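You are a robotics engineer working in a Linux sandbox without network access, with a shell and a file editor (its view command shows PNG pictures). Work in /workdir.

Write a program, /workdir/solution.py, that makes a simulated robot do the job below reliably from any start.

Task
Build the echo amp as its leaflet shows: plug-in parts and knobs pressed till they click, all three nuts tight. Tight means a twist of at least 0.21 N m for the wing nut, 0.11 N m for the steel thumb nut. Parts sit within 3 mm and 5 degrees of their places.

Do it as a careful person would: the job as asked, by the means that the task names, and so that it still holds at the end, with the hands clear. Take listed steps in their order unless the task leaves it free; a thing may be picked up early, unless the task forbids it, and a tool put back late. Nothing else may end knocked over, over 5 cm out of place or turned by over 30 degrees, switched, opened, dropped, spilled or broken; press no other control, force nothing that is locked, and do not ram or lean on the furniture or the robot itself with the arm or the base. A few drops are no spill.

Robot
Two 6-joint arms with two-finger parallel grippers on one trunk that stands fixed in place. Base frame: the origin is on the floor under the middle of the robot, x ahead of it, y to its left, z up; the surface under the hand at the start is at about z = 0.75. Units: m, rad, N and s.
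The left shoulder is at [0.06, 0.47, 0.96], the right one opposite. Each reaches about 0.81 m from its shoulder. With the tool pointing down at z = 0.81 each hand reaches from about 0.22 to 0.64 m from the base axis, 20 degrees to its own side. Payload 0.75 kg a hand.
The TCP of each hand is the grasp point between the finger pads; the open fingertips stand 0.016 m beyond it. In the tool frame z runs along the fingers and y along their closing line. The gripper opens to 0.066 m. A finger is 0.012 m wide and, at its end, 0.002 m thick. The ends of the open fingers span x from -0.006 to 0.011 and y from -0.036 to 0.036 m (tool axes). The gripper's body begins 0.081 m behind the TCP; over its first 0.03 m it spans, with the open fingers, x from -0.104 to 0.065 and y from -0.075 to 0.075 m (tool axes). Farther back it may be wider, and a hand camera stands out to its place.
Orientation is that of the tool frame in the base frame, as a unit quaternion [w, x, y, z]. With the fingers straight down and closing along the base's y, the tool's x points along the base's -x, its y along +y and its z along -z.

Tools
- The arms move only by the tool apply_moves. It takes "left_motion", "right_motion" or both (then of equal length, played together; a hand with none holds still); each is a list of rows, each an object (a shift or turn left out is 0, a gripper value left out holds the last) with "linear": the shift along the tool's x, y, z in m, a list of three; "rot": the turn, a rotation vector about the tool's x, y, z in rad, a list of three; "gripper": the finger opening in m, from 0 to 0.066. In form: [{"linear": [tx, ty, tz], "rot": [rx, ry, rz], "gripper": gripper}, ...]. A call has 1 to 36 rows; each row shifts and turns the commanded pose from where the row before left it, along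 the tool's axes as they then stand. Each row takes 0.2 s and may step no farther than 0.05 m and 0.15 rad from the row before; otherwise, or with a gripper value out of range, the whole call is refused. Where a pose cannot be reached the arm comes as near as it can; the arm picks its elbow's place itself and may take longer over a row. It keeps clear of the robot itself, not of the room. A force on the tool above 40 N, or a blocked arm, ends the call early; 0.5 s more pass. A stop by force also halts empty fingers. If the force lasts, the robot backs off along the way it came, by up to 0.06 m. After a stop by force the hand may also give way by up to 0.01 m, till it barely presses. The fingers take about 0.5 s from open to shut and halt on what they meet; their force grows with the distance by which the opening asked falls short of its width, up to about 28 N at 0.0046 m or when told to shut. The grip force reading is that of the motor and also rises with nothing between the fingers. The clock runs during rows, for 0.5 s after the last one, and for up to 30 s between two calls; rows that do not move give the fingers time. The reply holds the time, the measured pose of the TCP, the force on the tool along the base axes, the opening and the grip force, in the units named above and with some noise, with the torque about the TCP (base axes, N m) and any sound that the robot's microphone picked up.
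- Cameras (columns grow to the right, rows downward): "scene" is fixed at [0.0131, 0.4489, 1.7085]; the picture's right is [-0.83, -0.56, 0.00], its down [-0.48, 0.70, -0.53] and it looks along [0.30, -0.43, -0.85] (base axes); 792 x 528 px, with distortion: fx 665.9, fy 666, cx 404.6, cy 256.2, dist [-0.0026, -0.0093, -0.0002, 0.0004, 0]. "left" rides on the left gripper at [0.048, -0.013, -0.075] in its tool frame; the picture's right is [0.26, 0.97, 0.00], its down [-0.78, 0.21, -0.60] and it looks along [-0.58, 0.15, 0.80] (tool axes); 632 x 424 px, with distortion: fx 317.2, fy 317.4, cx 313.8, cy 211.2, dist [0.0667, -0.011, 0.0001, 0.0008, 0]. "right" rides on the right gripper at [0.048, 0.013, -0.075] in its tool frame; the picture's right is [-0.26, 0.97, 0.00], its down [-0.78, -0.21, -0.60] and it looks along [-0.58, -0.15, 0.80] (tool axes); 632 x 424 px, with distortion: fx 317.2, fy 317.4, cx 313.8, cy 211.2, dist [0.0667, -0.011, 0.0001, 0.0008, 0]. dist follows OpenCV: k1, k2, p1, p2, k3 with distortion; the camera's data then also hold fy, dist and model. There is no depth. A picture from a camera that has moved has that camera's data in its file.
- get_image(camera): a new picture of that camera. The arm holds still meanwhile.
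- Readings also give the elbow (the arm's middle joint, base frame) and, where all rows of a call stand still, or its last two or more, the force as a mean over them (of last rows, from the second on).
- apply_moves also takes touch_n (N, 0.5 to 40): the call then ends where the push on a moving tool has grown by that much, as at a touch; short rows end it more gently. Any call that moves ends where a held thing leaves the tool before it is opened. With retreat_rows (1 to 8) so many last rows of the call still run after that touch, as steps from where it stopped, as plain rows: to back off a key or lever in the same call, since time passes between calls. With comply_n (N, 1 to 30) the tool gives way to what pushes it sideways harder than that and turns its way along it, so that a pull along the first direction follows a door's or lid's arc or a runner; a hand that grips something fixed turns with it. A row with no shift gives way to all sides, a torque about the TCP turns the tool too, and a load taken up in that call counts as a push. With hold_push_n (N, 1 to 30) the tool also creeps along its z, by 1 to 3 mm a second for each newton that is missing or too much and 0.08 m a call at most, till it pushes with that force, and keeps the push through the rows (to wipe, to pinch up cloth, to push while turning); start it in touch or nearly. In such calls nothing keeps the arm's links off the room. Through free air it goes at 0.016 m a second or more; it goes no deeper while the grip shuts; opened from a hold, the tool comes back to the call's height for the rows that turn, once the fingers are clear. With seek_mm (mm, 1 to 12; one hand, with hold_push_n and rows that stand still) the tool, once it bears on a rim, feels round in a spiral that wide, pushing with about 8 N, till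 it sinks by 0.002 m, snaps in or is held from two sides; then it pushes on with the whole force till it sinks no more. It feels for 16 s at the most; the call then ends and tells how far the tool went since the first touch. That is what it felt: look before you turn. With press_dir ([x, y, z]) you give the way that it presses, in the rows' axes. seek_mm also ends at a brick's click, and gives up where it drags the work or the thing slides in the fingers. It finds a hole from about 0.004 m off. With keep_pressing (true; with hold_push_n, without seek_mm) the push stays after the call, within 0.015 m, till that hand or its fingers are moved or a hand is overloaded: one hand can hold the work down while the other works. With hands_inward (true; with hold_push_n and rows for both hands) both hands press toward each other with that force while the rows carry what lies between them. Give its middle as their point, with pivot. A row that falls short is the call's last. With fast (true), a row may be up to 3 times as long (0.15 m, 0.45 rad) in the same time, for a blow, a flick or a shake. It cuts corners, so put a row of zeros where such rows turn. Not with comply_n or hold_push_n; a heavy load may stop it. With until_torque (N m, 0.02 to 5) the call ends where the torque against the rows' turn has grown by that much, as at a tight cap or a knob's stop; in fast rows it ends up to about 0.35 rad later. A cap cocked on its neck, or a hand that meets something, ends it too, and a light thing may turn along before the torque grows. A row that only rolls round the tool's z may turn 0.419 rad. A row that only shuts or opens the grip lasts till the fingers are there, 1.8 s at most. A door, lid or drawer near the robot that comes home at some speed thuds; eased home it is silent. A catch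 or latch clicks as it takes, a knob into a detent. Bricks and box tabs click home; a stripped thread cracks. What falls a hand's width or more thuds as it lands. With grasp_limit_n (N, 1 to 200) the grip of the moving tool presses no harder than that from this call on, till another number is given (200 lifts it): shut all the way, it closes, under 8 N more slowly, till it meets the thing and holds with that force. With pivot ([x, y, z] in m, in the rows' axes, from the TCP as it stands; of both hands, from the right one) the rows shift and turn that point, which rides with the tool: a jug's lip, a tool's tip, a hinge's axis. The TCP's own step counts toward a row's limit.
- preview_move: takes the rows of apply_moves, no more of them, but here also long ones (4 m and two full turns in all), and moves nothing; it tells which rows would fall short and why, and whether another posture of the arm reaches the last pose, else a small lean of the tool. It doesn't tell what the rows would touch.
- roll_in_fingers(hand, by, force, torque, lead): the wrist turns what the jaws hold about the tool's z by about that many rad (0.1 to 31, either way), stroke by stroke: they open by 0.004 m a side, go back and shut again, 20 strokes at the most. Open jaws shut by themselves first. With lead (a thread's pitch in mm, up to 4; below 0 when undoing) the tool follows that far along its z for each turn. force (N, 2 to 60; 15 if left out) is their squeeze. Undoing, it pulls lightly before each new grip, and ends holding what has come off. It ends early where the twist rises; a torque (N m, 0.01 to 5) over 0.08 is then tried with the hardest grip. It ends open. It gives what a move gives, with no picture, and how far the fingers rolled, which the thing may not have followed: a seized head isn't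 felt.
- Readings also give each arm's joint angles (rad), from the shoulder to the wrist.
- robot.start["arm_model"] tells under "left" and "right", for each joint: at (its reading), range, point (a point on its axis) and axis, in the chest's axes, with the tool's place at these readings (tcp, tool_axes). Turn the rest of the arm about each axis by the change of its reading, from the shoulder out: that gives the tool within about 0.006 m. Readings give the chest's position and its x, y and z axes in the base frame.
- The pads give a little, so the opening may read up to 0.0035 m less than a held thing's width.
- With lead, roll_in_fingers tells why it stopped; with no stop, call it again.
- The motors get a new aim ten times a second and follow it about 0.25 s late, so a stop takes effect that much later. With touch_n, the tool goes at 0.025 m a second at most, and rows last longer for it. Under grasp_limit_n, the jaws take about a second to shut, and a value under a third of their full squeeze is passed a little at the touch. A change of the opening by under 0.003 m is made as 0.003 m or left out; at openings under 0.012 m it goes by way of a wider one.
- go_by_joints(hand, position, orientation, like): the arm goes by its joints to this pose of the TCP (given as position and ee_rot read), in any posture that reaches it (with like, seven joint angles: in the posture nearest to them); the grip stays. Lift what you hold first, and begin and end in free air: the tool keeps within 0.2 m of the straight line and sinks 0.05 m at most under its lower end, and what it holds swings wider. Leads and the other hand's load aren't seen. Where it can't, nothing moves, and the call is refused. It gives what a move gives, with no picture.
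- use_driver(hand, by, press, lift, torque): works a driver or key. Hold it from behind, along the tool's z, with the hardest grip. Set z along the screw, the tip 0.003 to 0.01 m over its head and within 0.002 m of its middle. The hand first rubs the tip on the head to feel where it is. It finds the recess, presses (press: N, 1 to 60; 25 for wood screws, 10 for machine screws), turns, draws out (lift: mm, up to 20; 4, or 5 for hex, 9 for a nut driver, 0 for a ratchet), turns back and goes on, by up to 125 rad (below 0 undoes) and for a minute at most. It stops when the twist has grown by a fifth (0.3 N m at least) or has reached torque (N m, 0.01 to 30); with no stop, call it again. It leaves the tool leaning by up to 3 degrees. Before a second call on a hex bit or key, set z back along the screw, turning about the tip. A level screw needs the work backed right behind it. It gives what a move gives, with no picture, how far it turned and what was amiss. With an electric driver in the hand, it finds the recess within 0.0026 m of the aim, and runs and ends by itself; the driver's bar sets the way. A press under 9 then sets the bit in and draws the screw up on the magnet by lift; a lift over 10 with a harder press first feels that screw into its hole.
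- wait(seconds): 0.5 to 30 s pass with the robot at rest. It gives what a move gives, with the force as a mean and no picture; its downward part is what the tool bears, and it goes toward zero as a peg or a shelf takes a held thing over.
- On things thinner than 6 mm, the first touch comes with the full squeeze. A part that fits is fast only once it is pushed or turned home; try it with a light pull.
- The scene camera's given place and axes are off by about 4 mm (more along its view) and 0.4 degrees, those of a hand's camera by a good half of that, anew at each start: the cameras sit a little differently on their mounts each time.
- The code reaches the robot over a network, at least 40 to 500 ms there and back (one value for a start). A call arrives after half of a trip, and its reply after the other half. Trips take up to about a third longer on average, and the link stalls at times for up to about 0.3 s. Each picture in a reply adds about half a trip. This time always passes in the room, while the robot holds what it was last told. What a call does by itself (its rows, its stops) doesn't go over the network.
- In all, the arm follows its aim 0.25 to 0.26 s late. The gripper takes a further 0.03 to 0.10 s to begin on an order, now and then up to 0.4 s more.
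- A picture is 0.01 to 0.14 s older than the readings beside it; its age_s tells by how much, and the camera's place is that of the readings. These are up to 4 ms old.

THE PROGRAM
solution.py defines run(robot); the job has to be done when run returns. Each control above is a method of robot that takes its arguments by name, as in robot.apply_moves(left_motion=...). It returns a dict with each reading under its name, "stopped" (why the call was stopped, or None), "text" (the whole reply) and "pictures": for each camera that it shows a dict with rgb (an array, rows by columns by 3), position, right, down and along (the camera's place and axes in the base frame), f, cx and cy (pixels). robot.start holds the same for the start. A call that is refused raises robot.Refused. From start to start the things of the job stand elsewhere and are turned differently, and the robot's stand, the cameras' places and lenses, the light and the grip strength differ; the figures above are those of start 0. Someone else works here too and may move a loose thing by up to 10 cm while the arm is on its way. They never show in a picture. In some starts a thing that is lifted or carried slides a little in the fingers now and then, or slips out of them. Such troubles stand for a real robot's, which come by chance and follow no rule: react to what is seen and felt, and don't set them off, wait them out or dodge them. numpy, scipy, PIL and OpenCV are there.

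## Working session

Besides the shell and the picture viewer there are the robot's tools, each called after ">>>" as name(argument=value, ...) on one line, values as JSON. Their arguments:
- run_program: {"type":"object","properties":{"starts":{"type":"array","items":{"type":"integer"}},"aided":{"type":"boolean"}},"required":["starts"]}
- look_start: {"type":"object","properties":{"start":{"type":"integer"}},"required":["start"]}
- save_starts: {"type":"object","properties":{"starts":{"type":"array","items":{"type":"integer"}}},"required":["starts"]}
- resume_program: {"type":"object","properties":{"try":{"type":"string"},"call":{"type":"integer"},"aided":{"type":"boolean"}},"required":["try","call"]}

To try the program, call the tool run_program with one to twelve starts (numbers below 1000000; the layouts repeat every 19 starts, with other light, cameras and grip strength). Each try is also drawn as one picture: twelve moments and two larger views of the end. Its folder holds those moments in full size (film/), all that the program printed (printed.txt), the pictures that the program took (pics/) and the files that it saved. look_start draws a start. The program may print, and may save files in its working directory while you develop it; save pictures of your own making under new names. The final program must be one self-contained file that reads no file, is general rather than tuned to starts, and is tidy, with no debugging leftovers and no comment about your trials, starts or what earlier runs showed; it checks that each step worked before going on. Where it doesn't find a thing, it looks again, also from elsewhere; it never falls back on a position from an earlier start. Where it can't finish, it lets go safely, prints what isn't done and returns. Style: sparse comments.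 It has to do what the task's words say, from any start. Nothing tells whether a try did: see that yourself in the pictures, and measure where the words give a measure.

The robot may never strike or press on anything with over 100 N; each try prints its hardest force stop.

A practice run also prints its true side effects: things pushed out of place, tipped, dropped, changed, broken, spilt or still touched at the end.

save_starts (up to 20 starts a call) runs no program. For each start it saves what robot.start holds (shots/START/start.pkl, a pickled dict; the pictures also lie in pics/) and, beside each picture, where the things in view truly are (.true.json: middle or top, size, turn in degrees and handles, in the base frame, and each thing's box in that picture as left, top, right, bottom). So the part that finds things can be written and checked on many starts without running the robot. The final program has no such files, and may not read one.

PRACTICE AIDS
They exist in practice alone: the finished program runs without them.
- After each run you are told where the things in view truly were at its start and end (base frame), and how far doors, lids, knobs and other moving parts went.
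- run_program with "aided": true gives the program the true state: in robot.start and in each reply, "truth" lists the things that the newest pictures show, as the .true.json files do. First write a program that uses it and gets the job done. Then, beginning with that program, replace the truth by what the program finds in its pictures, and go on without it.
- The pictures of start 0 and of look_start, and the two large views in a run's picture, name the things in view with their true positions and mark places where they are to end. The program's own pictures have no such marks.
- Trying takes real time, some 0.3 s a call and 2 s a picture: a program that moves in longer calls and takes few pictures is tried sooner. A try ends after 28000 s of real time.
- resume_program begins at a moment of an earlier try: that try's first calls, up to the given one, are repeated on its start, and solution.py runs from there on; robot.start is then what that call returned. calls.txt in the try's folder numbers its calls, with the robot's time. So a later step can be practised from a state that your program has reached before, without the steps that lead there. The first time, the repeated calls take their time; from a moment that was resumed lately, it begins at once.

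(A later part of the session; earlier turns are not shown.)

```bash
cd /workdir/dev; cat src/p3_vision.py src/p4_filter.py src/p7_find.py
```

```text
# ---------------------------------------------------------------- seeing

# Stresses differences of hue over those of brightness, which shadows make too.
HUES = np.float32(np.eye(3) - 0.67 * np.outer(unit(BENCH[:3]), unit(BENCH[:3])))


def shade(rgb):
    """Two hues and the brightness of colours, as logarithms against the table's."""
    logs = np.log((np.asarray(rgb, np.float32)[..., :3] + 14) / (np.float32(BENCH[:3]) + 14))
    return logs @ np.float32([[1, 0, 1 / 3], [-1, -1, 1 / 3], [0, 1, 1 / 3]])


def strangeness(shades):
    """From 0 for bare table, lit or in shadow, to 1 for anything else."""
    light = np.maximum(shades[..., 2] - 0.15, 0) / 0.08 + np.maximum(-0.55 - shades[..., 2], 0) / 0.2
    return 1 - np.exp(-(((shades[..., 0] / 0.04) ** 2 + (shades[..., 1] / 0.06) ** 2) ** 2 + light ** 2))


def likeness(shades, colour):
    """How well shades of a picture pass for a colour."""
    colour = np.asarray(colour, np.float32)
    own, mirrors = shade(colour), colour[..., 3] > 0
    hue = np.where(mirrors, 0.16, 0.13 + 0.3 * np.hypot(own[..., 0], own[..., 1]))
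    off = shades - own
    light = np.where(mirrors, np.where(off[..., 2] > 0, 0.2, 1.1), 0.65)
    return np.exp(-(off[..., 0] ** 2 + off[..., 1] ** 2) / hue ** 2 - (off[..., 2] / light) ** 2)


def pixel_grid(columns, rows):
    return np.stack(np.meshgrid(columns, rows), -1).astype(np.float32)


class Lens:
    def __init__(self, picture):
        self.focal = np.array([picture["f"], picture.get("fy", picture["f"])], float)
        self.centre = np.array([picture["cx"], picture["cy"]], float)
        self.dist = np.array(picture.get("dist", np.zeros(5)), float)
        self.size = np.array(picture["rgb"].shape[1::-1])

    def bend(self, n):
        k1, k2, p1, p2, k3 = self.dist
        x, y = n[..., 0], n[..., 1]
        r2 = np.minimum(x * x + y * y, 3.0)
        gain = 1 + r2 * (k1 + r2 * (k2 + r2 * k3))
        return np.stack([x * gain + 2 * p1 * x * y + p2 * (r2 + 2 * x * x),
                         y * gain + 2 * p2 * x * y + p1 * (r2 + 2 * y * y)], -1)

    def project(self, points):
        return self.bend(points[..., :2] / np.maximum(points[..., 2:], 1.0)) * self.focal + self.centre

    def rays(self, pixels):
        target = (np.asarray(pixels, float) - self.centre) / self.focal
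        n = target
        for _ in range(4):
            n = n + target - self.bend(n)
        return unit(np.concatenate([n, np.ones_like(n[..., :1])], -1))

    def inside(self, pixels, margin=2):
        return ((pixels > margin) & (pixels < self.size - 1 - margin)).all(-1)


def sample(image, pixels):
    pixels = np.asarray(pixels, np.float32)
    return cv2.remap(image, pixels[..., 0], pixels[..., 1], cv2.INTER_LINEAR, borderMode=cv2.BORDER_CONSTANT)


class Fit:
    """A pose found in a picture, with what the picture alone tells about it."""

    def __init__(self, T, info=None, pull=None, share=0.0, count=0):
        self.T, self.share, self.count = T, share, count
        self.info = np.zeros((6, 6)) if info is None else info
        self.pull = np.zeros(6) if pull is None else pull


class View:
    """A picture, the pose of its camera and the bodies (shape, pose) of the hand that took it."""

    def __init__(self, picture, camera, own=(), gain=(1, 1, 1)):
        self.lens, self.camera, self.own = Lens(picture), camera, list(own)
        self.gain = self.balance(picture["rgb"], np.float32(gain))
        self.image = picture["rgb"] * self.gain
        self.slopes = [cv2.Scharr(self.image, -1, dx, 1 - dx, scale=1 / 32) for dx in (1, 0)]

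    def balance(self, rgb, gain):
        """The gains that give the table its known colour."""
        pixels = pixel_grid(*(np.arange(4, size, 8) for size in self.lens.size))
        x, y, _ = self.on_level(pixels, TABLE_Z).T
        colours = rgb[4::8, 4::8][((x > 260) & (x < 560) & (y > -540) & (y < 430)).T]
        for tolerance in (0.14, 0.06, 0.03):
            shades = shade(colours * gain)
            bare = (norm(shades[:, :2]) < tolerance) & (shades[:, 2] > -0.6)
            if bare.sum() > 200:
                gain = gain * np.float32(BENCH[:3] / np.median(colours[bare] * gain, axis=0))
        return gain

    def project(self, points):
        return self.lens.project(apply(inverse(self.camera), points))

    def rays(self, pixels):
        return self.lens.rays(pixels) @ self.camera[:3, :3].T

    def on_level(self, pixels, z):
        rays, eye = self.rays(pixels), self.camera[:3, 3]
        return eye + rays * (z - eye[2]) / np.minimum(rays[..., 2:], -1e-3)

    def shows(self, point, radius=0.0):
        local = apply(inverse(self.camera), point)
        return local[Z] > 20 and self.lens.inside(self.lens.project(local), -radius * self.lens.focal[0] / local[Z])

    def hand_bodies(self):
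        return [(shape, self.camera @ T) for shape, T in self.own]

    def cover(self, bodies):
        """Marks the pixels that these bodies or the hand cover."""
        mask = np.zeros(self.lens.size[::-1], np.uint8)
        for shape, T in list(bodies) + self.hand_bodies():
            for hull in shape.hulls if self.shows(apply(T, shape.middle), 1.7 * shape.radius) else ():
                cv2.fillConvexPoly(mask, cv2.convexHull(self.project(apply(T, hull)).round().astype(np.int32)), 1)
        return mask

    def render(self, rays, bodies):
        """Along each ray: the distance, the index of the body (-1 for the table) and its colour."""
        eye = self.camera[:3, 3]
        depth, index = np.full(len(rays), 1e5), np.full(len(rays), -1)
        colour = np.tile(np.array(BENCH, float), (len(rays), 1))
        for k, (shape, T) in enumerate(bodies):
            offset = apply(T, shape.middle) - eye
            near = np.nonzero(offset @ offset - (rays @ offset) ** 2 < shape.radius ** 2)[0]
            if len(near):
                i, t, solid, normal = shape.cast(apply(inverse(T), eye), rays[near] @ T[:3, :3])
                front = t < depth[near[i]]
                i = near[i[front]]
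                depth[i], index[i], colour[i] = t[front], k, shape.colours[solid[front]]
                colour[i, :3] *= np.where(colour[i, 3] < 0, 0.9, 0.76 + 0.24 * normal[front] @ T[2, :3])[:, None]
        return depth, index, colour

    def normals(self, points, tangents):
        pixels = self.project(points)
        step = self.project(points + 0.1 * tangents) - pixels
        return pixels, unit(step[:, ::-1] * (1, -1)), 10 * norm(step)

    def edges(self, shape, T, others, most=700):
        """The shape's visible edge points with the step in colour that is expected across them."""
        eye = self.camera[:3, 3]
        local, tangents = shape.outline(apply(inverse(T), eye))
        points = apply(T, local)
        pixels, normals, scale = self.normals(points, tangents @ T[:3, :3].T)
        lot = np.arange(len(points)) * 0.6180339887 % 1
        ahead = (points - eye) @ self.camera[:3, 2] > 20
        keep = np.nonzero(ahead & self.lens.inside(pixels) & (lot < scale * shape.step / 2.5))[0]
        bodies = [(shape, T)] + list(others) + self.hand_bodies()
        depth = self.render(unit(points[keep] - eye), bodies)[0]
        keep = keep[depth > norm(points[keep] - eye) - 0.6]
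        keep = keep[np.argsort(lot[keep])[:most]]
        sides = pixels[keep] + normals[keep] * np.array([1.0, -1.0])[:, None, None]
        depth, index, colour = self.render(self.rays(sides.reshape(-1, 2)), bodies)
        depth, index, colour = depth.reshape(2, -1), index.reshape(2, -1), colour.reshape(2, -1, 4)
        step = colour[0, :, :3] - colour[1, :, :3]
        shiny = (colour[..., 3].max(0) > 0) | ((index > len(others)).any(0) & (norm(step) < 110))
        hidden = ((index > 0) & (depth < norm(points[keep] - eye) - 2)).any(0)
        good = (norm(step) > 8) & ~hidden
        sure = np.where(shiny | (norm(step) < 45), 0, norm(step) / (norm(step @ HUES) ** 2 + 1))[:, None] * (step @ HUES)
        self.kept = keep[good]
        return local[keep[good]], tangents[keep[good]], sure[good]

    def response(self, pixels, normals, sure):
        """Strength of the expected edge at pixels (edges by places by 2)."""
        slope = sum(sample(s, pixels) * n[:, None, None] for s, n in zip(self.slopes, normals.T.astype(np.float32)))
        hues = slope @ HUES
        size, hue_size = (np.sqrt(np.einsum("npc,npc->np", s, s)) for s in (slope, hues))
        signed = np.einsum("npc,nc->np", hues, sure.astype(np.float32))
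        return np.where(sure.any(1)[:, None], np.maximum(1.4 * signed - 0.4 * hue_size * norm(sure)[:, None], 0), size)

    def best_shift(self, pixels, normals, sure, reach):
        """The shift in the picture, within reach pixels, under which the edges match best."""
        pick = np.arange(0, len(pixels), max(1, len(pixels) // 110))
        pixels, normals, sure = pixels[pick], normals[pick], sure[pick]
        steps = np.arange(-reach, reach + 0.1, 1.5 if reach < 25 else 2.0)
        shifts = np.stack(np.meshgrid(steps, steps), -1).reshape(-1, 2)
        shifts = shifts[norm(shifts) <= reach]
        spots = pixels[:, None] + shifts
        strength = self.response(spots, normals, sure)
        across = self.response(spots, normals[:, ::-1] * (1, -1), 0 * sure)
        strength = np.maximum(strength - 0.6 * across, 0)
        score = (strength / (strength + 8)).mean(0) * (1 - 0.1 * (norm(shifts) / reach) ** 2)
        return shifts[score.argmax()], score.max()

    def jacobian(self, points, origin):
        """How pixels move under a twist about origin."""
        local = apply(inverse(self.camera), points)
        n = local[:, :2] / local[:, 2:]
        axes = self.camera[:3, :3].T
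        scale = self.lens.focal * (1 + 2 * self.lens.dist[0] * (n ** 2).sum(1, keepdims=True)) / local[:, 2:]
        by_shift = (axes[:2] - n[..., None] * axes[2]) * scale[..., None]
        return np.concatenate([by_shift, np.cross((points - origin)[:, None], by_shift)], 2)

    def track(self, shape, prior, cov, others=(), reach=0, start=None):
        """Fits the shape's edges to the picture; cov is the covariance of a twist away from prior."""
        T = prior if start is None else start
        stiffness = np.linalg.inv(cov + spread(0.01, 0.005))
        fit = Fit(T)
        for radius in ([0] if reach else []) + ([8.0] if reach > 12 and shape.radius > 50 else []) + [4.0, 2.5, 1.6]:
            if radius != 1.6:
                local, tangents, sure = self.edges(shape, T, others, 700 if radius == 2.5 else 300)
            if len(local) < 8:
                return Fit(T)
            points = apply(T, local)
            pixels, normals, _ = self.normals(points, tangents @ T[:3, :3].T)
            J = self.jacobian(points, T[:3, 3])
            away = twist_between(prior, T)
            if not radius:
                shift, _ = self.best_shift(pixels, normals, sure, reach)
                J = J.reshape(-1, 6) / np.sqrt(len(local))
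                want = np.tile(shift, len(local)) / np.sqrt(len(local))
                T = nudged(T, np.linalg.solve(J.T @ J + stiffness, J.T @ want - stiffness @ away))
                continue
            J = np.einsum("nc,ncj->nj", normals, J)
            offsets = np.arange(-radius - 0.5, radius + 0.6, 0.5)
            strength = self.response(pixels[:, None] + offsets[:, None] * normals[:, None], normals, sure)
            left, mid, right = strength[:, :-2], strength[:, 1:-1], strength[:, 2:]
            peaks = np.where((mid >= left) & (mid > right), mid / (mid + 8), 0)
            places = offsets[1:-1] + 0.25 * (right - left) / np.maximum(2 * mid - left - right, 1e-3)
            twist, rows = np.zeros(6), np.arange(len(local))
            for width in np.linspace(radius, 0.35 * radius, 5):
                miss = places - (J @ twist)[:, None]
                merit = peaks ** 2 / (1 + (miss / width) ** 2) ** 2
                best = merit.argmax(1)
                weight, found = 2 * merit[rows, best], np.where(peaks[rows, best] > 0, places[rows, best], 0)
                info, pull = J.T @ (J * weight[:, None]), J.T @ (weight * found)
                twist = np.linalg.solve(info + stiffness, pull - stiffness @ away)
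            T = nudged(T, twist)
            matched = (np.abs(found - J @ twist) < 1.0) & (peaks[rows, best] > 0.3)
            share = np.average(matched, weights=np.where(sure.any(1), 1, 0.4))
            fit = Fit(T, info, pull - info @ twist, share, int(matched.sum()))
            fit.debug = (self.kept, pixels + normals * found[:, None], normals, weight, matched)
        return fit


# ---------------------------------------------------------------- knowing where things are

class Filter:
    """One Kalman filter over the errors of the arms and the poses of all things."""

    def __init__(self):
        self.cov, self.frames = np.zeros((0, 0)), []

    def add(self, frame, cov):
        start = len(self.cov)
        self.cov = block_diag(self.cov, cov)
        self.frames.append(frame)
        return slice(start, len(self.cov))

    def doubt(self, H):
        return H @ self.cov @ H.T

    def update(self, H, info, pull):
        """Takes in a measurement of H @ state, given as information matrix and vector."""
        cross = self.cov @ H.T
        gain = cross @ np.linalg.inv(np.eye(len(H)) + info @ H @ cross)
        self.cov = self.cov - gain @ info @ cross.T
        self.cov = (self.cov + self.cov.T) / 2
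        step = gain @ pull
        for frame in self.frames:
            frame.correct(step[frame.slot])

    def remap(self, slot, rows, noise):
        """The state in slot becomes rows @ state, plus noise."""
        F = np.eye(len(self.cov))
        F[slot] = rows
        self.cov = F @ self.cov @ F.T
        self.cov[slot, slot] += noise


class Frame:
    """A pose that rides on a parent frame, or stands in the room."""

    def __init__(self, kalman, parent, local, cov):
        self.kalman, self.parent, self.local = kalman, parent, local
        self.slot = kalman.add(self, cov)

    @property
    def T(self):
        return self.parent.T @ self.local if self.parent else self.local

    @property
    def place(self):
        return self.T[:3, 3]

    def axes(self):
        return np.kron(np.eye(2), self.parent.T[:3, :3] if self.parent else np.eye(3))

    def jacobian(self):
        J = np.zeros((6, len(self.kalman.cov)))
        if self.parent:
            J = lever(self.parent.place, self.place) @ self.parent.jacobian()
        J[:, self.slot] += self.axes()
        return J

    def against(self, other, point=None):
        """How the state moves this frame as seen from the other: a twist about point, in room axes."""
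        point = self.place if point is None else point
        J = lever(self.place, point) @ self.jacobian()
        return J - lever(other.place, point) @ other.jacobian() if other else J

    def correct(self, step):
        self.local = nudged(self.local, step)

    def attach(self, parent):
        rows, T = self.against(parent), self.T
        self.parent, self.local = parent, inverse(parent.T) @ T if parent else T
        self.kalman.remap(self.slot, self.axes().T @ rows, 0)

    def reset(self, parent, local, cov):
        self.parent, self.local = parent, local
        self.kalman.remap(self.slot, 0, cov)

    def loosen(self, cov):
        """Adds doubt, given in room axes."""
        self.kalman.cov[self.slot, self.slot] += self.axes().T @ cov @ self.axes()


# ---------------------------------------------------------------- finding things

PACE = 2.0
CLUTTER = 12.0
PLAN = np.stack(np.meshgrid(np.arange(240, 800, PACE), np.arange(-800, 700, PACE), indexing="ij"), -1).astype(np.float32)


def resemblance(shades, shape):
    """How much shades look like a body, and how much they speak against its edge being near."""
    strange, like = strangeness(shades), likeness(shades, shape.colour)
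    return strange * like, strange * (0.35 + 0.65 * like if shape.colour[3] > 0 else like)


class Scan:
    """A view that is searched for things not yet known. It leaves out what known bodies cover."""

    def __init__(self, view, bodies):
        self.view, self.shades, self.bodies = view, shade(view.image), []
        self.open = 1 - cv2.dilate(view.cover([]), np.ones((9, 9))).astype(np.float32)
        self.leave_out(bodies)

    def leave_out(self, bodies):
        self.bodies += bodies
        self.open *= 1 - cv2.dilate(self.view.cover(bodies), np.ones((5, 5)))

    def plan(self, height):
        """The picture laid over the table's plan at this height: which cells it shows, and their shades."""
        camera, lens = np.float32(self.view.camera), self.view.lens
        drop, way = camera[Z, 3] - np.float32(TABLE_Z + height), PLAN - camera[:2, 3]
        local = way @ camera[:2, :3] - drop * camera[Z, :3]
        steep = way[..., X] ** 2 + way[..., Y] ** 2 < (1.5 * drop) ** 2
        seen = steep & (np.maximum(np.abs(local[..., X]), 1.5 * np.abs(local[..., Y])) < 1.1 * local[..., Z])
        pixels = np.full(PLAN.shape, -9, np.float32)
        pixels[seen] = lens.project(local[seen])
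        shown = sample(self.open, pixels) > 0.99
        return shown, sample(self.shades, pixels)[shown]

    def window(self, shape, T, widen):
        """A coarse grid of pixels round a body, with their shades and whether they are open."""
        middle = apply(inverse(self.view.camera), apply(T, shape.middle))
        pace = max(1.0, shape.radius * self.view.lens.focal[0] / middle[Z] / 18)
        half = int(widen * shape.radius * self.view.lens.focal[0] / middle[Z] / pace) + 4
        pixels = pixel_grid(*(u + pace * np.arange(-half, half + 1) for u in self.view.lens.project(middle)))
        return pixels, sample(self.shades, pixels), sample(self.open, pixels)

    def stencil(self, shape, T, rays):
        """The body's colours in a window, its silhouette and a band round that."""
        _, index, colours = self.view.render(rays.reshape(-1, 3), [(shape, T)])
        inside = np.float32(index >= 0).reshape(rays.shape[:2])
        band = cv2.dilate(inside, np.ones((7, 7))) - cv2.dilate(inside, np.ones((3, 3)))
        return colours.reshape(*inside.shape, 4), inside, band

    def slide(self, shape, poses):
        """Shifts each pose along the table to where its silhouette fits best. Returns merits and poses."""
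        pixels, shades, shown = self.window(shape, poses[0], 1.9)
        edge = len(pixels) // 5
        rays = self.view.rays(pixels[edge:-edge, edge:-edge])
        own, clutter = (np.float32(values * shown) for values in resemblance(shades, shape))
        found = []
        for T in poses:
            colours, inside, band = self.stencil(shape, T, rays)
            weight = np.float32(inside * (0.25 + likeness(shade(colours), shape.colour)))
            merits = [cv2.matchTemplate(a, b, cv2.TM_CCORR) for a, b in
                      ((own, weight), (shown, weight), (clutter, band), (shown, band))]
            merits = merits[0] / (0.7 * merits[1] + 0.3 * weight.sum() + 1) - merits[2] / (merits[3] + 0.2 * band.sum() + 1)
            middle, best = apply(T, shape.middle), np.unravel_index(merits.argmax(), merits.shape)
            pixel = self.view.project(middle) + pixels[best] - pixels[edge, edge]
            found.append((merits.max(), shifted(T, self.view.on_level(pixel, middle[Z]) - middle)))
        return found

    def judge(self, shape, T):
        """How well the body explains its pixels, and how much of it is in sight."""
        pixels, shades, shown = self.window(shape, T, 1.05)
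        colours, inside, band = self.stencil(shape, T, self.view.rays(pixels))
        strange = strangeness(shades)
        agreement = np.where(colours[..., 3] > 0, 0.3 + 0.7 * strange, strange) * likeness(shades, colours)
        clutter = resemblance(shades, shape)[1]
        merit = np.average(agreement, weights=inside * shown + 1e-6) - np.average(clutter, weights=band * shown + 1e-6)
        return merit, (inside * shown).sum() / (inside.sum() + 1)

    def sharpness(self, shape, T):
        """How good a look this view gives of the body."""
        middle = apply(T, shape.middle)
        if not self.view.shows(middle):
            return 0.0
        pixels, _, shown = self.window(shape, T, 1.05)
        inside = self.stencil(shape, T, self.view.rays(pixels))[1]
        in_sight, size = (inside * shown).sum() / (inside.sum() + 1), np.sqrt(inside.sum()) * norm(pixels[0, 1] - pixels[0, 0])
        return in_sight ** 3 * size * unit(self.view.camera[:3, 3] - middle)[Z]


def seeds(scans, kind, allowed, count):
    """Points of the table where a patch of the body's colour and size shows."""
    shape, sums = kind.shape, np.zeros((3, *PLAN.shape[:2]), np.float32)
    for scan in scans:
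        shown, shades = scan.plan(kind.perch + apply(kind.rests[-1], shape.heart)[Z])
        sums[:, shown] += (*resemblance(shades, shape), np.ones(len(shades)))
    size = 0.3 * np.sqrt(np.sort(shape.high - shape.low)[1:].prod()) / PACE
    own, clutter = (cv2.GaussianBlur(sums[k], (0, 0), sigma) / (cv2.GaussianBlur(sums[2], (0, 0), sigma) + 0.2)
                    for k, sigma in ((0, size), (1, 2.2 * size)))
    merit = allowed * own * (1 - clutter) ** 3
    peaks = np.argwhere((merit == cv2.dilate(merit, np.ones((7, 7)))) & (merit > 0.005))
    return [np.r_[PLAN[i, j], TABLE_Z] for i, j in sorted(peaks, key=lambda peak: -merit[tuple(peak)])[:count]]


def best_scans(scans, shape, T, count):
    sharpness = np.array([scan.sharpness(shape, T) for scan in scans])
    return [k for k in np.argsort(-sharpness)[:count] if sharpness[k] > 0.15 * sharpness.max()]


def half_turned(T, shape):
    middle = apply(T, shape.middle)
    return shifted(spin(np.pi) @ shifted(T, -middle), middle)


def examine(scans, shape, T, cov):
    """Fits a guess to these views. Returns its merit and its pose."""
    for scan in scans:
        fit = scan.view.track(shape, T, cov, scan.bodies, 14 if shape.radius > 50 else 6)
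        if fit.share > 0.45:
            T, cov = fit.T, np.linalg.inv(np.linalg.inv(cov) + 0.1 * fit.share ** 8 * fit.info)
    rows = []
    for scan in scans:
        fit = scan.view.track(shape, T, spread(1.5, 0.7), scan.bodies)
        rows.append((*scan.judge(shape, fit.T), fit.share))
    colours, in_sight, edges = np.transpose(rows)
    examine.last = np.round((colours.mean(), edges.mean(), in_sight.sum()), 2)
    return (colours + edges) @ in_sight ** 2 / (in_sight @ in_sight + 0.15), T


def find(scans, kind, allowed, count, cov):
    """The best candidates for a kind of part, as merit and pose."""
    shape, leads, found = kind.shape, [], []

    def best_of(near, poses):
        return max(((*examine(near, shape, T, cov), examine.last) for T in poses), key=first)

    for point in seeds(scans, kind, allowed, count if shape.radius > 50 else 4 * count + 4):
        poses = shifted(kind.poses, point + kind.perch * UP)
        near = [scans[k] for k in best_scans(scans, shape, poses[0], 4)]
        guesses = [sorted(scan.slide(shape, poses), key=first, reverse=True)[:3] for scan in near[:2]]
        if guesses and max(guess[0][0] for guess in guesses) > 0:
            leads.append((best_of(near, [guess[0][1] for guess in guesses])[0], near, [T for _, T in sum(guesses, [])]))
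    for _, near, poses in sorted(leads, key=first, reverse=True)[:count]:
        best = best_of(near, poses)
        for _ in range(3 if best[0] > 0.5 else 0):
            rest = kind.resting(best[1])
            near = [scans[k] for k in best_scans(scans, shape, rest, 4)] or near
            before, best = best[0], best_of(near, [rest, half_turned(rest, shape)] if len(kind.turns) == 1 else [rest])
            if best[0] < before + 0.04:
                break
        found.append(best)
    return sorted(found, key=first, reverse=True)


def morph(cells, operation, size):
    disc = cv2.getStructuringElement(cv2.MORPH_ELLIPSE, (int(size / PACE) | 1,) * 2)
    return cv2.morphologyEx(cells.astype(np.uint8), operation, disc) > 0


def patch_areas(cells):
    """For each marked cell, the area of the patch that it belongs to."""
    _, labels, stats, _ = cv2.connectedComponentsWithStats(cells.astype(np.uint8))
    return cells * stats[labels, cv2.CC_STAT_AREA] * PACE ** 2


def relief(scans, bodies):
    """Heights over the plan of what is no part of the kit: low clutter, the leaning leaflet and the wall."""
    shown, bare = np.zeros((2, *PLAN.shape[:2]))
    for scan in scans:
        cells, shades = scan.plan(2)
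        shown[cells] += 1
        bare[cells] += 1 - strangeness(shades)
    areas = patch_areas(morph(bare > 0.5 * shown, cv2.MORPH_OPEN, 26))
    clear = np.argwhere(areas > 0.15 * areas.max())
    table, known = np.zeros((2, *PLAN.shape[:2]), np.uint8)
    cv2.fillConvexPoly(table, cv2.convexHull(clear[:, ::-1].astype(np.int32)), 1)
    for shape, T in bodies:
        corners = (apply(T, np.vstack(shape.hulls))[:, :2] - PLAN[0, 0]) / PACE
        cv2.fillConvexPoly(known, cv2.convexHull(corners[:, ::-1].round().astype(np.int32)), 1)
    odd = patch_areas((bare < 0.3 * shown) & (table > 0) & ~morph(known, cv2.MORPH_DILATE, 8)) > 50
    tall = odd & morph(morph(odd, cv2.MORPH_OPEN, 66), cv2.MORPH_DILATE, 30)
    behind = np.maximum.accumulate(tall & (PLAN[..., X] > 400), axis=0).cumsum(0) * PACE
    heights = np.where(table > 0, TABLE_Z + CLUTTER * odd, TABLE_Z - 1)
    heights = np.maximum(heights, (behind > 0) * (TABLE_Z + np.minimum(CLUTTER + behind / 0.215, 320)))
    heights[0], heights[int(np.percentile(clear[:, 0], 99)):] = TABLE_Z - 1, 1500
    return heights.astype(np.float32)
```

>>> run_program(starts=[25,27,28,29,30,36,5,7], aided=true)

```text
start 25: the simulator could not run this start; take another

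start 27: the simulator could not run this start; take another

start 28: the simulator could not run this start; take another

start 29: the simulator could not run this start; take another

start 30: the simulator could not run this start; take another

start 36: the simulator could not run this start; take another

start 5: the program ran to its end; ended at 1621 s after 1107 calls; force stops 5, the hardest at 40 N; side effects: none; picture: runs/051_start5/film.png
truly, at the start (base frame, m): amplifier chassis middle [0.453, 0.072, 0.786], turned -90.0 degrees; ring transformer middle [0.33, 0.153, 0.763], turned -103.0 degrees; clamp disc middle [0.351, 0.319, 0.754], turned -145.0 degrees; main board middle [0.525, -0.117, 0.764], turned -91.0 degrees; tone board middle [0.529, -0.234, 0.772], turned 170.0 degrees; amplifier hood middle [0.473, 0.327, 0.795], turned -90.0 degrees; wing nut middle [0.549, 0.142, 0.757], turned 84.0 degrees; capacitor middle [0.29, -0.153, 0.758], turned -123.0 degrees; capacitor middle [0.474, -0.306, 0.758], turned -31.0 degrees; heat sink middle [0.306, -0.33, 0.757], turned 77.0 degrees; relay middle [0.542, -0.334, 0.758], turned -122.0 degrees; blue player module middle [0.357, -0.093, 0.769], turned -78.0 degrees; red radio module middle [0.367, -0.137, 0.769], turned -78.0 degrees; flat fuse middle [0.297, -0.107, 0.753], turned 132.0 degrees; steel thumb nut middle [0.377, -0.336, 0.755], turned 119.0 degrees; steel thumb nut middle [0.274, -0.193, 0.755], turned 27.0 degrees
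truly, at the end (base frame, m): amplifier chassis middle [0.322, 0.056, 0.786], turned -88.0 degrees; ring transformer middle [0.35, 0.119, 0.77], turned -49.0 degrees; clamp disc middle [0.349, 0.119, 0.787], turned -90.0 degrees; main board middle [0.352, 0.022, 0.77], turned -88.0 degrees; tone board middle [0.276, 0.055, 0.802], turned -89.0 degrees; amplifier hood middle [0.473, 0.327, 0.795], turned -90.0 degrees; wing nut middle [0.35, 0.119, 0.798], turned -158.0 degrees; capacitor middle [0.364, 0.063, 0.782], turned 111.0 degrees; capacitor middle [0.34, 0.062, 0.782], turned 73.0 degrees; heat sink middle [0.37, 0.02, 0.785], turned -88.0 degrees; blue player module middle [0.357, -0.093, 0.769], turned -78.0 degrees; red radio module middle [0.367, -0.137, 0.769], turned -78.0 degrees; steel thumb nut middle [0.377, -0.336, 0.755], turned 119.0 degrees; steel thumb nut middle [0.274, -0.193, 0.755], turned 27.0 degrees; amplifier knob middle [0.315, 0.495, 0.758], turned -55.0 degrees; amplifier knob middle [0.587, 0.324, 0.758], turned -10.0 degrees
#791 v139 s11 the heat sink has not clicked [fill:2187 < work:2196]
#870 v140 s11 the heat sink has not clicked [fill:2187 < work:2196]
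#948 v141 s11 the heat sink has not clicked [fill:2187 < work:2196]
#1026 v142 s11 the heat sink has not clicked [fill:2187 < work:2196]
#1102 v143 s11 the heat sink has not clicked [fill:2187 < work:2196]
undone 10 wall 37 cpu 165

start 7: the program ran to its end; ended at 3373 s after 1894 calls; force stops 0; side effects: none; picture: runs/051_start7/film.png
truly, at the start (base frame, m): amplifier chassis middle [0.518, 0.074, 0.786], turned -97.0 degrees; ring transformer middle [0.369, 0.096, 0.763], turned 37.0 degrees; clamp disc middle [0.351, 0.293, 0.754], turned -75.0 degrees; main board middle [0.547, -0.133, 0.764], turned -84.0 degrees; tone board middle [0.403, -0.304, 0.775], turned -64.0 degrees; amplifier hood middle [0.499, 0.351, 0.795], turned -105.0 degrees; wing nut middle [0.366, 0.515, 0.757], turned -127.0 degrees; capacitor middle [0.571, -0.406, 0.758], turned -89.0 degrees; capacitor middle [0.553, -0.286, 0.758], turned 56.0 degrees; heat sink middle [0.666, -0.349, 0.757], turned -10.0 degrees; relay middle [0.608, -0.36, 0.758], turned 32.0 degrees; blue player module middle [0.393, -0.135, 0.769], turned -86.0 degrees; red radio module middle [0.396, -0.18, 0.769], turned -86.0 degrees; flat fuse middle [0.695, -0.258, 0.753], turned 141.0 degrees; steel thumb nut middle [0.446, -0.094, 0.755], turned 135.0 degrees; steel thumb nut middle [0.664, -0.196, 0.755], turned -121.0 degrees
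truly, at the end (base frame, m): amplifier chassis middle [0.371, 0.008, 0.786], turned -97.0 degrees; tone board middle [0.325, 0.014, 0.802], turned -97.0 degrees; amplifier hood middle [0.371, 0.009, 0.802], turned -97.0 degrees; steel thumb nut middle [0.345, -0.078, 0.816], turned -14.0 degrees; steel thumb nut middle [0.365, 0.097, 0.816], turned 0.0 degrees; amplifier knob middle [0.323, -0.005, 0.821], turned -37.0 degrees; amplifier knob middle [0.327, 0.033, 0.821], turned 30.0 degrees; amplifier knob middle [0.386, 0.171, 0.758], turned -175.0 degrees; amplifier knob middle [0.331, 0.07, 0.821], turned -77.0 degrees; short white lead middle [0.363, -0.485, 0.752]; wide white plug middle [0.342, -0.571, 0.754], turned -90.0 degrees; narrow white plug middle [0.384, -0.571, 0.753], turned 93.0 degrees; short white lead middle [0.445, -0.485, 0.752]; wide white plug middle [0.424, -0.571, 0.754], turned -90.0 degrees; narrow white plug middle [0.466, -0.571, 0.753], turned 93.0 degrees; wide white plug middle [0.506, -0.571, 0.754], turned -90.0 degrees
#180 v24 s3 the clamp disc is not where it was [check:1765 < take:1768 < lift:1941 < fet]
#1527 v253 s20 the knob is not in the fingers as it was [check_grip:1784 < enter:1975 < insert:20]
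#1621 v259 s20 the knob is not in the fingers as it was [check_grip:1784 < enter:1975 < insert:20]
#1706 v264 s20 the knob is not in the fingers as it was [check_grip:1784 < enter:1969 < insert:20]
#1794 v269 s20 the knob is not in the fingers as it was [check_grip:1784 < enter:1969 < insert:20]
#1880 v274 s20 the knob is not in the fingers as it was [check_grip:1784 < enter:1969 < insert:20]
undone 1 wall 63 cpu 178
```

```bash
awk 'NR%8==1' /tmp/mon.log; cd /workdir/runs; ls -d 05*; ls 051_start5 | head -50 | tr '\n' ' '; ls /workdir/shots | tr '\n' ' '
```

```text
03:48:49 349 3635 14  0.06
04:01:18 2255 1729 12 6 0 0 503 6 0 0 505 6 0 0 493 6 0 0 493  11.42
04:05:18 857 3126 12 6 0 0 146 6 0 0 403  0.47
04:09:18 952 3032 12 6 0 0 146 6 0 0 499  0.22
04:13:18 956 3027 12 6 0 0 146 6 0 0 499  0.08
04:17:18 944 3039 12 6 0 0 146 6 0 0 499  0.06
04:21:18 1314 2670 12 6 0 0 505 6 0 0 499  0.23
04:25:18 1208 2775 12 6 0 0 510 6 0 0 401  0.20
04:29:19 720 3264 12 6 0 0 401  0.04
04:33:19 717 3267 12 6 0 0 401  0.00
04:37:19 719 3265 12 6 0 0 401  0.00
04:41:19 706 3278 12 6 0 0 401  0.00
04:45:19 721 3263 12 6 0 0 401  0.04
04:49:19 738 3245 12 6 0 0 395  0.15
04:53:19 347 3636 12  0.04
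050_start1
050_start2
050_start3
050_start4
051_start25
051_start27
051_start28
051_start29
051_start30
051_start36
051_start5
051_start7
calls.txt f1.state f2.state f3.state f4.state f5.state film film.png joints.log log.txt pics printed.txt s10_0.state s11_0.state s11_1.state s11_2.state s11_3.state s11_4.state s1_0.state s2_0.state s3_0.state s4_0.state s5_0.state s6_0.state s7_0.state s8_0.state s9_0.state solution.py tour1.pkl tour2.pkl tour3.pkl tour4.pkl tour5.pkl views 0 1 10 11 12 13 14 15 16 17 18 2 3 4 5 6 7 8 9 
```

```bash
cd /workdir/runs; grep -v '^  v' 051_start5/log.txt | cut -c1-200 | head -150
```

```text
|hood 1.51* 0.30 0.28|main 1.35* 0.22 0.07|tone 1.32* 0.20 0.11|ring 1.38* 0.22 0.11|heat 1.51* 0.80 0.56|clam 1.62* 0.65 0.63|blue 1.07* 0.49 0.41|red  1.11* 0.31 0.27|rela 1.57* 0.56 0.40|capa 1.39*
SAVED s1_0 call 60 t 72.0
   berth [-130.  -20.    0.] 4.5 stay 99.8 ['ring transformer']
PLAN ring transformer left grip 0 56 tilt 0 at [334. 149. 750.] stop (array([320., 400., 750.]), 0) cost 3.8 0.1s
   haul left [-130.  -20.    0.] [ 0.1 -0.4  0.1] 7.8
   haul left [-87. -15.  -0.] [ 0.  -0.6 -1. ] 7.8
   haul left [-27.  -1.   0.] [ 0.1 -1.5 -0. ] 7.8
   haul left [ 3. -2. -1.] [ 0.1 -0.8 -1.1] 7.8
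   berth [0. 0. 0.] 1.6 stay 1.6 []
SAVED s2_0 call 124 t 152.7
===== 2 ring transformer
PLAN ring transformer left grip 0 56 tilt 0 at [323. 399. 750.] stop None cost 0.0 0.0s
   enter 0 1 [ 0.49 49.19] [ 0.42 41.4 ] [ 1.5 -1.7  1.5]
   seat [0.38 0.51]
   left True [0.39 0.04]
SAVED s3_0 call 152 t 191.2
===== 3 clamp disc
PLAN clamp disc left grip 0 16 tilt 0 at [358. 315. 750.] stop None cost 0.0 0.0s
   enter 0 1 [ 0.66 22.98] [ 0.45 15.18] [ 1.3 -1.9  3.6]
   seat [0.25 1.23]
   left True [ 0.56 -0.01]
SAVED s4_0 call 180 t 224.5
===== 4 wing nut
PLAN wing nut left grip 18 32 tilt 24 at [553. 136. 750.] stop (array([330., 230., 750.]), 0) cost 8.4 0.6s
PLAN wing nut left grip 0 13 tilt 0 at [330. 231. 750.] stop None cost 0.1 0.0s
   enter 0 1 [ 0.5 14.6] [0.79 6.31] [ 1.4 -0.6  4.5]
   stroke 0 [0.2 4.7] 0.1 [-1. -2. -7.  2. -6.  5. -1.] 0.0 T z804.0 y92
   stroke 1 [0.2 4.4] 0.1 [-1. -1. -9. -3.  2. -5.  0.] 0.0 T z803.0 y-87
   stroke 2 [0.2 4. ] 0.076 [4. 0. 0. 7. 4. 6. 3.] 0.0 T z803.0 y94
   stroke 3 [0.2 3.6] 0.093 [ 2. -0.  3. -6.  6.  4. -5.] 0.0 T z802.0 y-85
   stroke 4 [0.1 3.1] 0.095 [-4. -9. -3.  2.  5.  0. -0.] 0.0 T z802.0 y96
   stroke 5 [0.1 2.6] 0.092 [-7. -1. -1. -0. -5. -2. -0.] 0.0 T z801.0 y-82
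   stroke 6 [0.1 2.1] 0.087 [-1.  4.  3. -0. -2. -4. -3.] 0.0 T z801.0 y99
   stroke 7 [0.2 1.7] 0.086 [-2. -2.  1. -1.  4. -2. -3.] 0.0 T z800.0 y-80
   stroke 8 [0.2 1.2] 0.085 [-0. -8. -2.  2.  2. -3. -6.] 0.0 T z800.0 y101
   stroke 9 [0.1 0.7] 0.085 [1. 0. 3. 0. 1. 7. 1.] 0.0 T z799.0 y-78
   stroke 10 [0.2 0.1] 0.085 [ 3.  1.  6.  4.  4. -0.  4.] 0.0 T z799.0 y104
   stroke 11 [ 0.2 -0.4] 0.085 [ 3. -5.  2. -2. -2. -1.  5.] 0.0 T z798.0 y-74
   stroke 12 [0. 0.] 0.085 [12. 13. 20. 24. 30. 32.] 0.5 T z798.0 y-137
   stroke 13 [0. 0.] 0.085 [40.] 1.0 T z798.0 y-158
SAVED s5_0 call 406 t 540.5
===== 5 tone board
PLAN tone board right grip 26 13.5 tilt 0 at [ 530. -240.  751.] stop None cost 0.0 0.0s
   enter 0 2 [ 0.64 11.28] [0.36 4.3 ] [1.3 1.4 3.9]
   seat [ 0.4  -1.41]
   left True [1.04 0.08]
SAVED s6_0 call 440 t 599.3
===== 6 main board
PLAN main board right grip 26 37.5 tilt 0 at [ 527. -122.  761.] stop None cost 11.1 0.4s
   enter 0 1 [ 0.46 10.03] [0.34 4.11] [1.6 2.3 3.6]
   seat [ 0.48 -0.8 ]
   left True [ 0.66 -0.19]
SAVED s7_0 call 469 t 640.9
===== 7 fuse
PLAN fuse right grip 18 19.0 tilt 0 at [ 293. -116.  752.] stop (array([ 408., -262.,  752.]), 90) cost 10.8 1.0s
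PLAN fuse right grip 27 19.0 tilt 40 at [ 408. -261.  752.] stop (array([ 410., -270.,  750.]), 0) cost 7.8 1.0s
PLAN fuse right grip 0 19.0 tilt 0 at [ 410. -269.  750.] stop None cost 0.0 0.0s
   enter 0 1 [0.62 7.62] [0.26 1.14] [-1.4 -1.9  5.7]
   press 7 [ 5.5  9.8 15.1] -0.3 
    #530 go t=727.9  ['heard: snap']
   press 10 [ 3.2  3.4 15.6] -1.4 heard: snap
   seat [ 0.88 -2.09]
   left True [ 0.4 -0. ]
SAVED s8_0 call 534 t 731.4
===== 8 relay
PLAN relay right grip 0 15 tilt 0 at [ 542. -340.  750.] stop None cost 0.0 0.0s
   enter 0 0 [0.47 6.75] [0.46 1.32] [1.1 1.5 5. ]
   press 7 [ 3.7  4.6 17.1] -0.1 
   press 10 [ 8.  10.9 20. ] -0.5 
   press 13 [ 3.4  3.2 21.2] -0.7 
   press 16 [ 9.6 14.2 26.6] -3.5 
   seat [ 2.7  -1.86]
   left True [0.64 0.03]
    #575 go t=779.7  ['heard: snap']
   press 10 [ 2.6  4.2 18.6] -1.1 heard: snap
SAVED s9_0 call 577 t 781.9
===== 9 capacitor
PLAN capacitor right grip 9 16.0 tilt 1 at [ 303. -163.  758.] stop (array([ 407., -257.,  758.]), 90) cost 11.1 1.8s
PLAN capacitor right grip 18 16.0 tilt 40 at [ 407. -257.  758.] stop (array([470.,  90., 750.]), 0) cost 8.1 1.9s
PLAN capacitor left grip 0 16.0 tilt 0 at [469.  91. 750.] stop None cost 0.0 0.0s
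   enter 0 0 [0.43 6.92] [0.61 1.63] [ 1.7 -2.7  5.3]
    #643 go t=895.0  ['heard: snap']
   press 7 [ 4.  -5.3 15.2] -1.0 heard: snap
   seat [0.69 0.34]
   left True [0.35 0.03]
SAVED s10_0 call 647 t 898.5
===== 10 capacitor
PLAN capacitor right grip 34 16.0 tilt 47 at [ 481. -299.  758.] stop (array([470.,  90., 750.]), 0) cost 8.2 1.9s
PLAN capacitor left grip 0 16.0 tilt 0 at [468.  90. 750.] stop None cost 0.0 0.0s
   enter 0 0 [0.61 6.92] [0.64 1.63] [ 1.3 -1.9  7. ]
    #698 go t=983.0  ['heard: snap']
   press 7 [-1.2  1.4 15.6] -1.5 heard: snap
   seat [0.56 0.  ]
   left True [0.34 0.03]
SAVED s11_0 call 702 t 986.5
===== 11 heat sink
PLAN heat sink right grip 31 40.0 tilt 0 at [ 321. -337.  757.] stop (array([ 534., -338.,  757.]), 90) cost 11.1 0.9s
PLAN heat sink right grip 27 40.0 tilt 40 at [ 535. -338.  757.] stop (array([ 500., -310.,  750.]), 0) cost 8.1 0.9s
PLAN heat sink right grip 10 14.0 tilt 8 at [ 500. -309.  750.] stop None cost 0.3 0.0s
   enter 0 2 [0.35 6.8 ] [0.22 0.29] [0.9 1.9 4.2]
   press 7 [-2.  -2.7 11.3] -0.8 
   press 10 [-2.4 -2.6 14.1] -0.8 
   press 13 [ 4.5  7.2 17.9] -0.8 
   press 16 [ 9.8 16.1 23. ] -0.9 
   seat [ 1.4  -1.06]
   left True [0.5  0.01]
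   press 10 [ 8.2 13.  17.9] -0.2 
   press 14 [ 9.5 13.5 25.3] -0.2 
   press 18 [ 9.5 16.3 28.6] -0.3 
    #789 go t=1114.7 stopped (right hand): the force on the tool passed its limit at 40 N (the readings are fro []

FAIL Failed('the heat sink has not clicked') fill:2187 < work:2196
SAVED f1 call 791 t 1116.9
Setback: the heat sink has not clicked.
SAVED s11_1 call 856 t 1223.1
===== 11 heat sink
   press 10 [ 9.5 15.3 17.5] -0.3 
   press 14 [12.1 18.9 22.8] -0.3 
   press 18 [10.4 16.  26.7] -0.4 
    #868 go t=1239.8 stopped (right hand): the force on the tool passed its limit at 40 N (the readings are fro []

FAIL Failed('the heat sink has not clicked') fill:2187 < work:2196
SAVED f2 call 870 t 1242.0
Setback: the heat sink has not clicked.
SAVED s11_2 call 934 t 1347.5
===== 11 heat sink
   press 10 [ 3.   4.2 17.4] -0.2 
   press 14 [11.6 17.2 23.3] -0.3 
   press 18 [ 3.2  5.2 26.4] -0.3 
    #946 go t=1363.6 stopped (right hand): the force on the tool passed its limit at 40 N (the readings are fro []

FAIL Failed('the heat sink has not clicked') fill:2187 < work:2196
SAVED f3 call 948 t 1365.8
Setback: the heat sink has not clicked.
SAVED s11_3 call 1012 t 1470.2
===== 11 heat sink
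   press 10 [ 5.6  8.9 19.7] -0.2 
   press 14 [11.2 17.  24. ] -0.2 
   press 18 [ 9.6 16.7 28.4] -0.3 
    #1024 go t=1486.9 stopped (right hand): the force on the tool passed its limit at 40 N (the readings are fro []

FAIL Failed('the heat sink has not clicked') fill:2187 < work:2196
SAVED f4 call 1026 t 1489.1
Setback: the heat sink has not clicked.
SAVED s11_4 call 1090 t 1594.2
===== 11 heat sink
   press 10 [ 8.7 12.7 18.7] -0.3 
   press 14 [11.4 18.1 24.2] -0.3 
   press 18 [11.6 18.5 29.2] -0.4 
    #1100 go t=1608.2 stopped (right hand): the force on the tool passed its limit at 40 N (the readings are fro []
```

```bash
cd /workdir/runs; head -32 /tmp/mon.log; for s in 25 27 28 29 30 36; do echo == $s; ls -la --time-style=full-iso 051_start$s | head -12; tail -3 051_start$s/log.txt | cut -c1-200; done; ls -d *start25* *start27* *start38*
```

```text
03:48:49 349 3635 14  0.06
03:49:19 755 3229 14 15 4 3 120 15 4 3 120 14 4 3 120 15 4 3 120  0.18
03:49:49 1094 2890 14 15 4 3 129 15 4 3 129 15 4 3 131 15 4 3 128 15 4 3 124 15 4 3 124 15 4 3 123 15 4 3 122  0.11
03:50:19 2091 1892 14 15 4 3 161 15 4 3 158 15 4 3 527 15 4 3 161 15 4 3 527 15 4 3 158 15 4 3 157 15 4 3 156  3.16
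03:50:49 3536 448 14 15 4 3 527 15 4 3 253 15 4 3 524 15 4 3 529 15 4 3 527 15 4 3 528 15 4 3 159 15 4 3 517  7.07
03:54:38 3602 382 12 0 6 0 0 485 0 6 0 0 477 6 0 0 493 6 0 0 477 6 0 0 485 6 0 0 477  24.49
04:00:17 2364 1619 12 6 0 0 480 0 6 0 0 491 6 0 0 482 0 6 0 0 495  19.54
04:00:47 2245 1739 12 6 0 0 491 6 0 0 490 6 0 0 493 6 0 0 493  14.40
04:01:18 2255 1729 12 6 0 0 503 6 0 0 505 6 0 0 493 6 0 0 493  11.42
04:01:48 1796 2188 12 6 0 0 503 6 0 0 505 6 0 0 505  9.81
04:02:18 1296 2688 12 6 0 0 495 6 0 0 486  6.21
04:02:48 924 3059 12 6 0 0 118 6 0 0 486  3.76
04:03:18 887 3097 12 6 0 0 161 6 0 0 403  2.36
04:03:48 882 3102 12 6 0 0 161 6 0 0 403  1.43
04:04:18 891 3092 12 6 0 0 161 6 0 0 403  0.98
04:04:48 858 3126 12 6 0 0 146 6 0 0 403  0.67
04:05:18 857 3126 12 6 0 0 146 6 0 0 403  0.47
04:05:48 860 3123 12 6 0 0 146 6 0 0 404  0.28
04:06:18 968 3015 12 6 0 0 146 6 0 0 501  0.49
04:06:48 950 3034 12 6 0 0 146 6 0 0 499  0.29
04:07:18 949 3035 12 6 0 0 146 6 0 0 499  0.18
04:07:48 947 3036 12 6 0 0 146 6 0 0 499  0.11
04:08:18 950 3034 12 6 0 0 146 6 0 0 499  0.06
04:08:48 952 3032 12 6 0 0 146 6 0 0 499  0.36
04:09:18 952 3032 12 6 0 0 146 6 0 0 499  0.22
04:09:48 951 3032 12 6 0 0 146 6 0 0 499  0.13
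04:10:18 953 3031 12 6 0 0 146 6 0 0 499  0.14
04:10:48 952 3032 12 6 0 0 146 6 0 0 499  0.20
04:11:18 959 3025 12 6 0 0 146 6 0 0 499  0.25
04:11:48 940 3044 12 6 0 0 147 6 0 0 499  0.15
04:12:18 962 3022 12 6 0 0 146 6 0 0 499  0.09
04:12:48 961 3023 12 6 0 0 146 6 0 0 499  0.05
== 25
total 12176
drwxr-xr-x  4 agent agent     4096 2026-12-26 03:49:59.592239680 +0000 .
drwxr-xr-x 75 agent agent     4096 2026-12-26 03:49:22.144238101 +0000 ..
drwxr-xr-x  2 agent agent     4096 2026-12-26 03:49:58.970828614 +0000 .link
-rw-r--r--  1 agent agent    19545 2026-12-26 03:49:58.272239624 +0000 joints.log
-rw-r--r--  1 agent agent        0 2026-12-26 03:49:08.624237530 +0000 log.txt
drwxr-xr-x  2 agent agent     4096 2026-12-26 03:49:58.970041164 +0000 pics
-rw-r--r--  1 agent agent        0 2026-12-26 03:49:08.290598455 +0000 printed.txt
-rw-r--r--  1 agent agent       95 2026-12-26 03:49:07.831730657 +0000 solution.py
-rw-r--r--  1 agent agent 12425797 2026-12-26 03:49:59.632239682 +0000 tour1.pkl
== 27
total 11796
drwxr-xr-x  4 agent agent     4096 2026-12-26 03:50:05.956239948 +0000 .
drwxr-xr-x 75 agent agent     4096 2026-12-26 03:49:22.144238101 +0000 ..
drwxr-xr-x  2 agent agent     4096 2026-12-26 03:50:05.368239924 +0000 .link
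-rw-r--r--  1 agent agent    19545 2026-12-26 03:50:04.792239899 +0000 joints.log
-rw-r--r--  1 agent agent        0 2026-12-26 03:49:20.968238051 +0000 log.txt
drwxr-xr-x  2 agent agent     4096 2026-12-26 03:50:05.362121475 +0000 pics
-rw-r--r--  1 agent agent        0 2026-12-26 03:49:20.609142866 +0000 printed.txt
-rw-r--r--  1 agent agent       95 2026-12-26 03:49:20.078145086 +0000 solution.py
-rw-r--r--  1 agent agent 12035686 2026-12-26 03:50:05.996239950 +0000 tour1.pkl
== 28
total 11584
drwxr-xr-x  4 agent agent     4096 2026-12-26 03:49:54.424239462 +0000 .
drwxr-xr-x 75 agent agent     4096 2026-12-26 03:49:22.144238101 +0000 ..
drwxr-xr-x  2 agent agent     4096 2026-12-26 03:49:54.153979889 +0000 .link
-rw-r--r--  1 agent agent    19545 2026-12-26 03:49:53.596544950 +0000 joints.log
-rw-r--r--  1 agent agent        0 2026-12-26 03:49:08.908237542 +0000 log.txt
drwxr-xr-x  2 agent agent     4096 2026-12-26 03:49:54.153648399 +0000 pics
-rw-r--r--  1 agent agent        0 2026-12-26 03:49:08.532237526 +0000 printed.txt
-rw-r--r--  1 agent agent       95 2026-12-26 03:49:08.069611037 +0000 solution.py
-rw-r--r--  1 agent agent 11817176 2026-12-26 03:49:54.432239462 +0000 tour1.pkl
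== 29
total 11928
drwxr-xr-x  4 agent agent     4096 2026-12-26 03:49:57.868239607 +0000 .
drwxr-xr-x 75 agent agent     4096 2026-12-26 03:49:22.144238101 +0000 ..
drwxr-xr-x  2 agent agent     4096 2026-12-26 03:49:57.544239594 +0000 .link
-rw-r--r--  1 agent agent    19545 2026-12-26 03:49:56.808239563 +0000 joints.log
-rw-r--r--  1 agent agent        0 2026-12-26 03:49:08.296237516 +0000 log.txt
drwxr-xr-x  2 agent agent     4096 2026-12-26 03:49:57.534058846 +0000 pics
-rw-r--r--  1 agent agent        0 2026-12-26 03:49:07.872642586 +0000 printed.txt
-rw-r--r--  1 agent agent       95 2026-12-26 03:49:07.361471610 +0000 solution.py
-rw-r--r--  1 agent agent 12172814 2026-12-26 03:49:57.888239608 +0000 tour1.pkl
== 30
total 12168
drwxr-xr-x  4 agent agent     4096 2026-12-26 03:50:11.756240193 +0000 .
drwxr-xr-x 75 agent agent     4096 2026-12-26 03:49:22.144238101 +0000 ..
drwxr-xr-x  2 agent agent     4096 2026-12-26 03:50:10.628240146 +0000 .link
-rw-r--r--  1 agent agent    19545 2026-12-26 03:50:09.736240108 +0000 joints.log
-rw-r--r--  1 agent agent        0 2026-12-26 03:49:21.960238093 +0000 log.txt
drwxr-xr-x  2 agent agent     4096 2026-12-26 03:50:10.614166222 +0000 pics
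-rw-r--r--  1 agent agent        0 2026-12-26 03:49:21.555093862 +0000 printed.txt
-rw-r--r--  1 agent agent       95 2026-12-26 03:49:21.082368674 +0000 solution.py
-rw-r--r--  1 agent agent 12418109 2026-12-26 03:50:11.804240195 +0000 tour1.pkl
== 36
total 11336
drwxr-xr-x  4 agent agent     4096 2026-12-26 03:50:01.336239754 +0000 .
drwxr-xr-x 75 agent agent     4096 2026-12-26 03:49:22.144238101 +0000 ..
drwxr-xr-x  2 agent agent     4096 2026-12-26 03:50:00.952239737 +0000 .link
-rw-r--r--  1 agent agent    19545 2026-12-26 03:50:00.292239710 +0000 joints.log
-rw-r--r--  1 agent agent        0 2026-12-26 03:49:09.076237549 +0000 log.txt
drwxr-xr-x  2 agent agent     4096 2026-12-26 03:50:00.947257218 +0000 pics
-rw-r--r--  1 agent agent        0 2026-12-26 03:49:08.736915044 +0000 printed.txt
-rw-r--r--  1 agent agent       95 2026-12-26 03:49:08.265623647 +0000 solution.py
-rw-r--r--  1 agent agent 11567060 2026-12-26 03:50:01.344239754 +0000 tour1.pkl
051_start25
051_start27ls: cannot access '*start38*': No such file or directory
```

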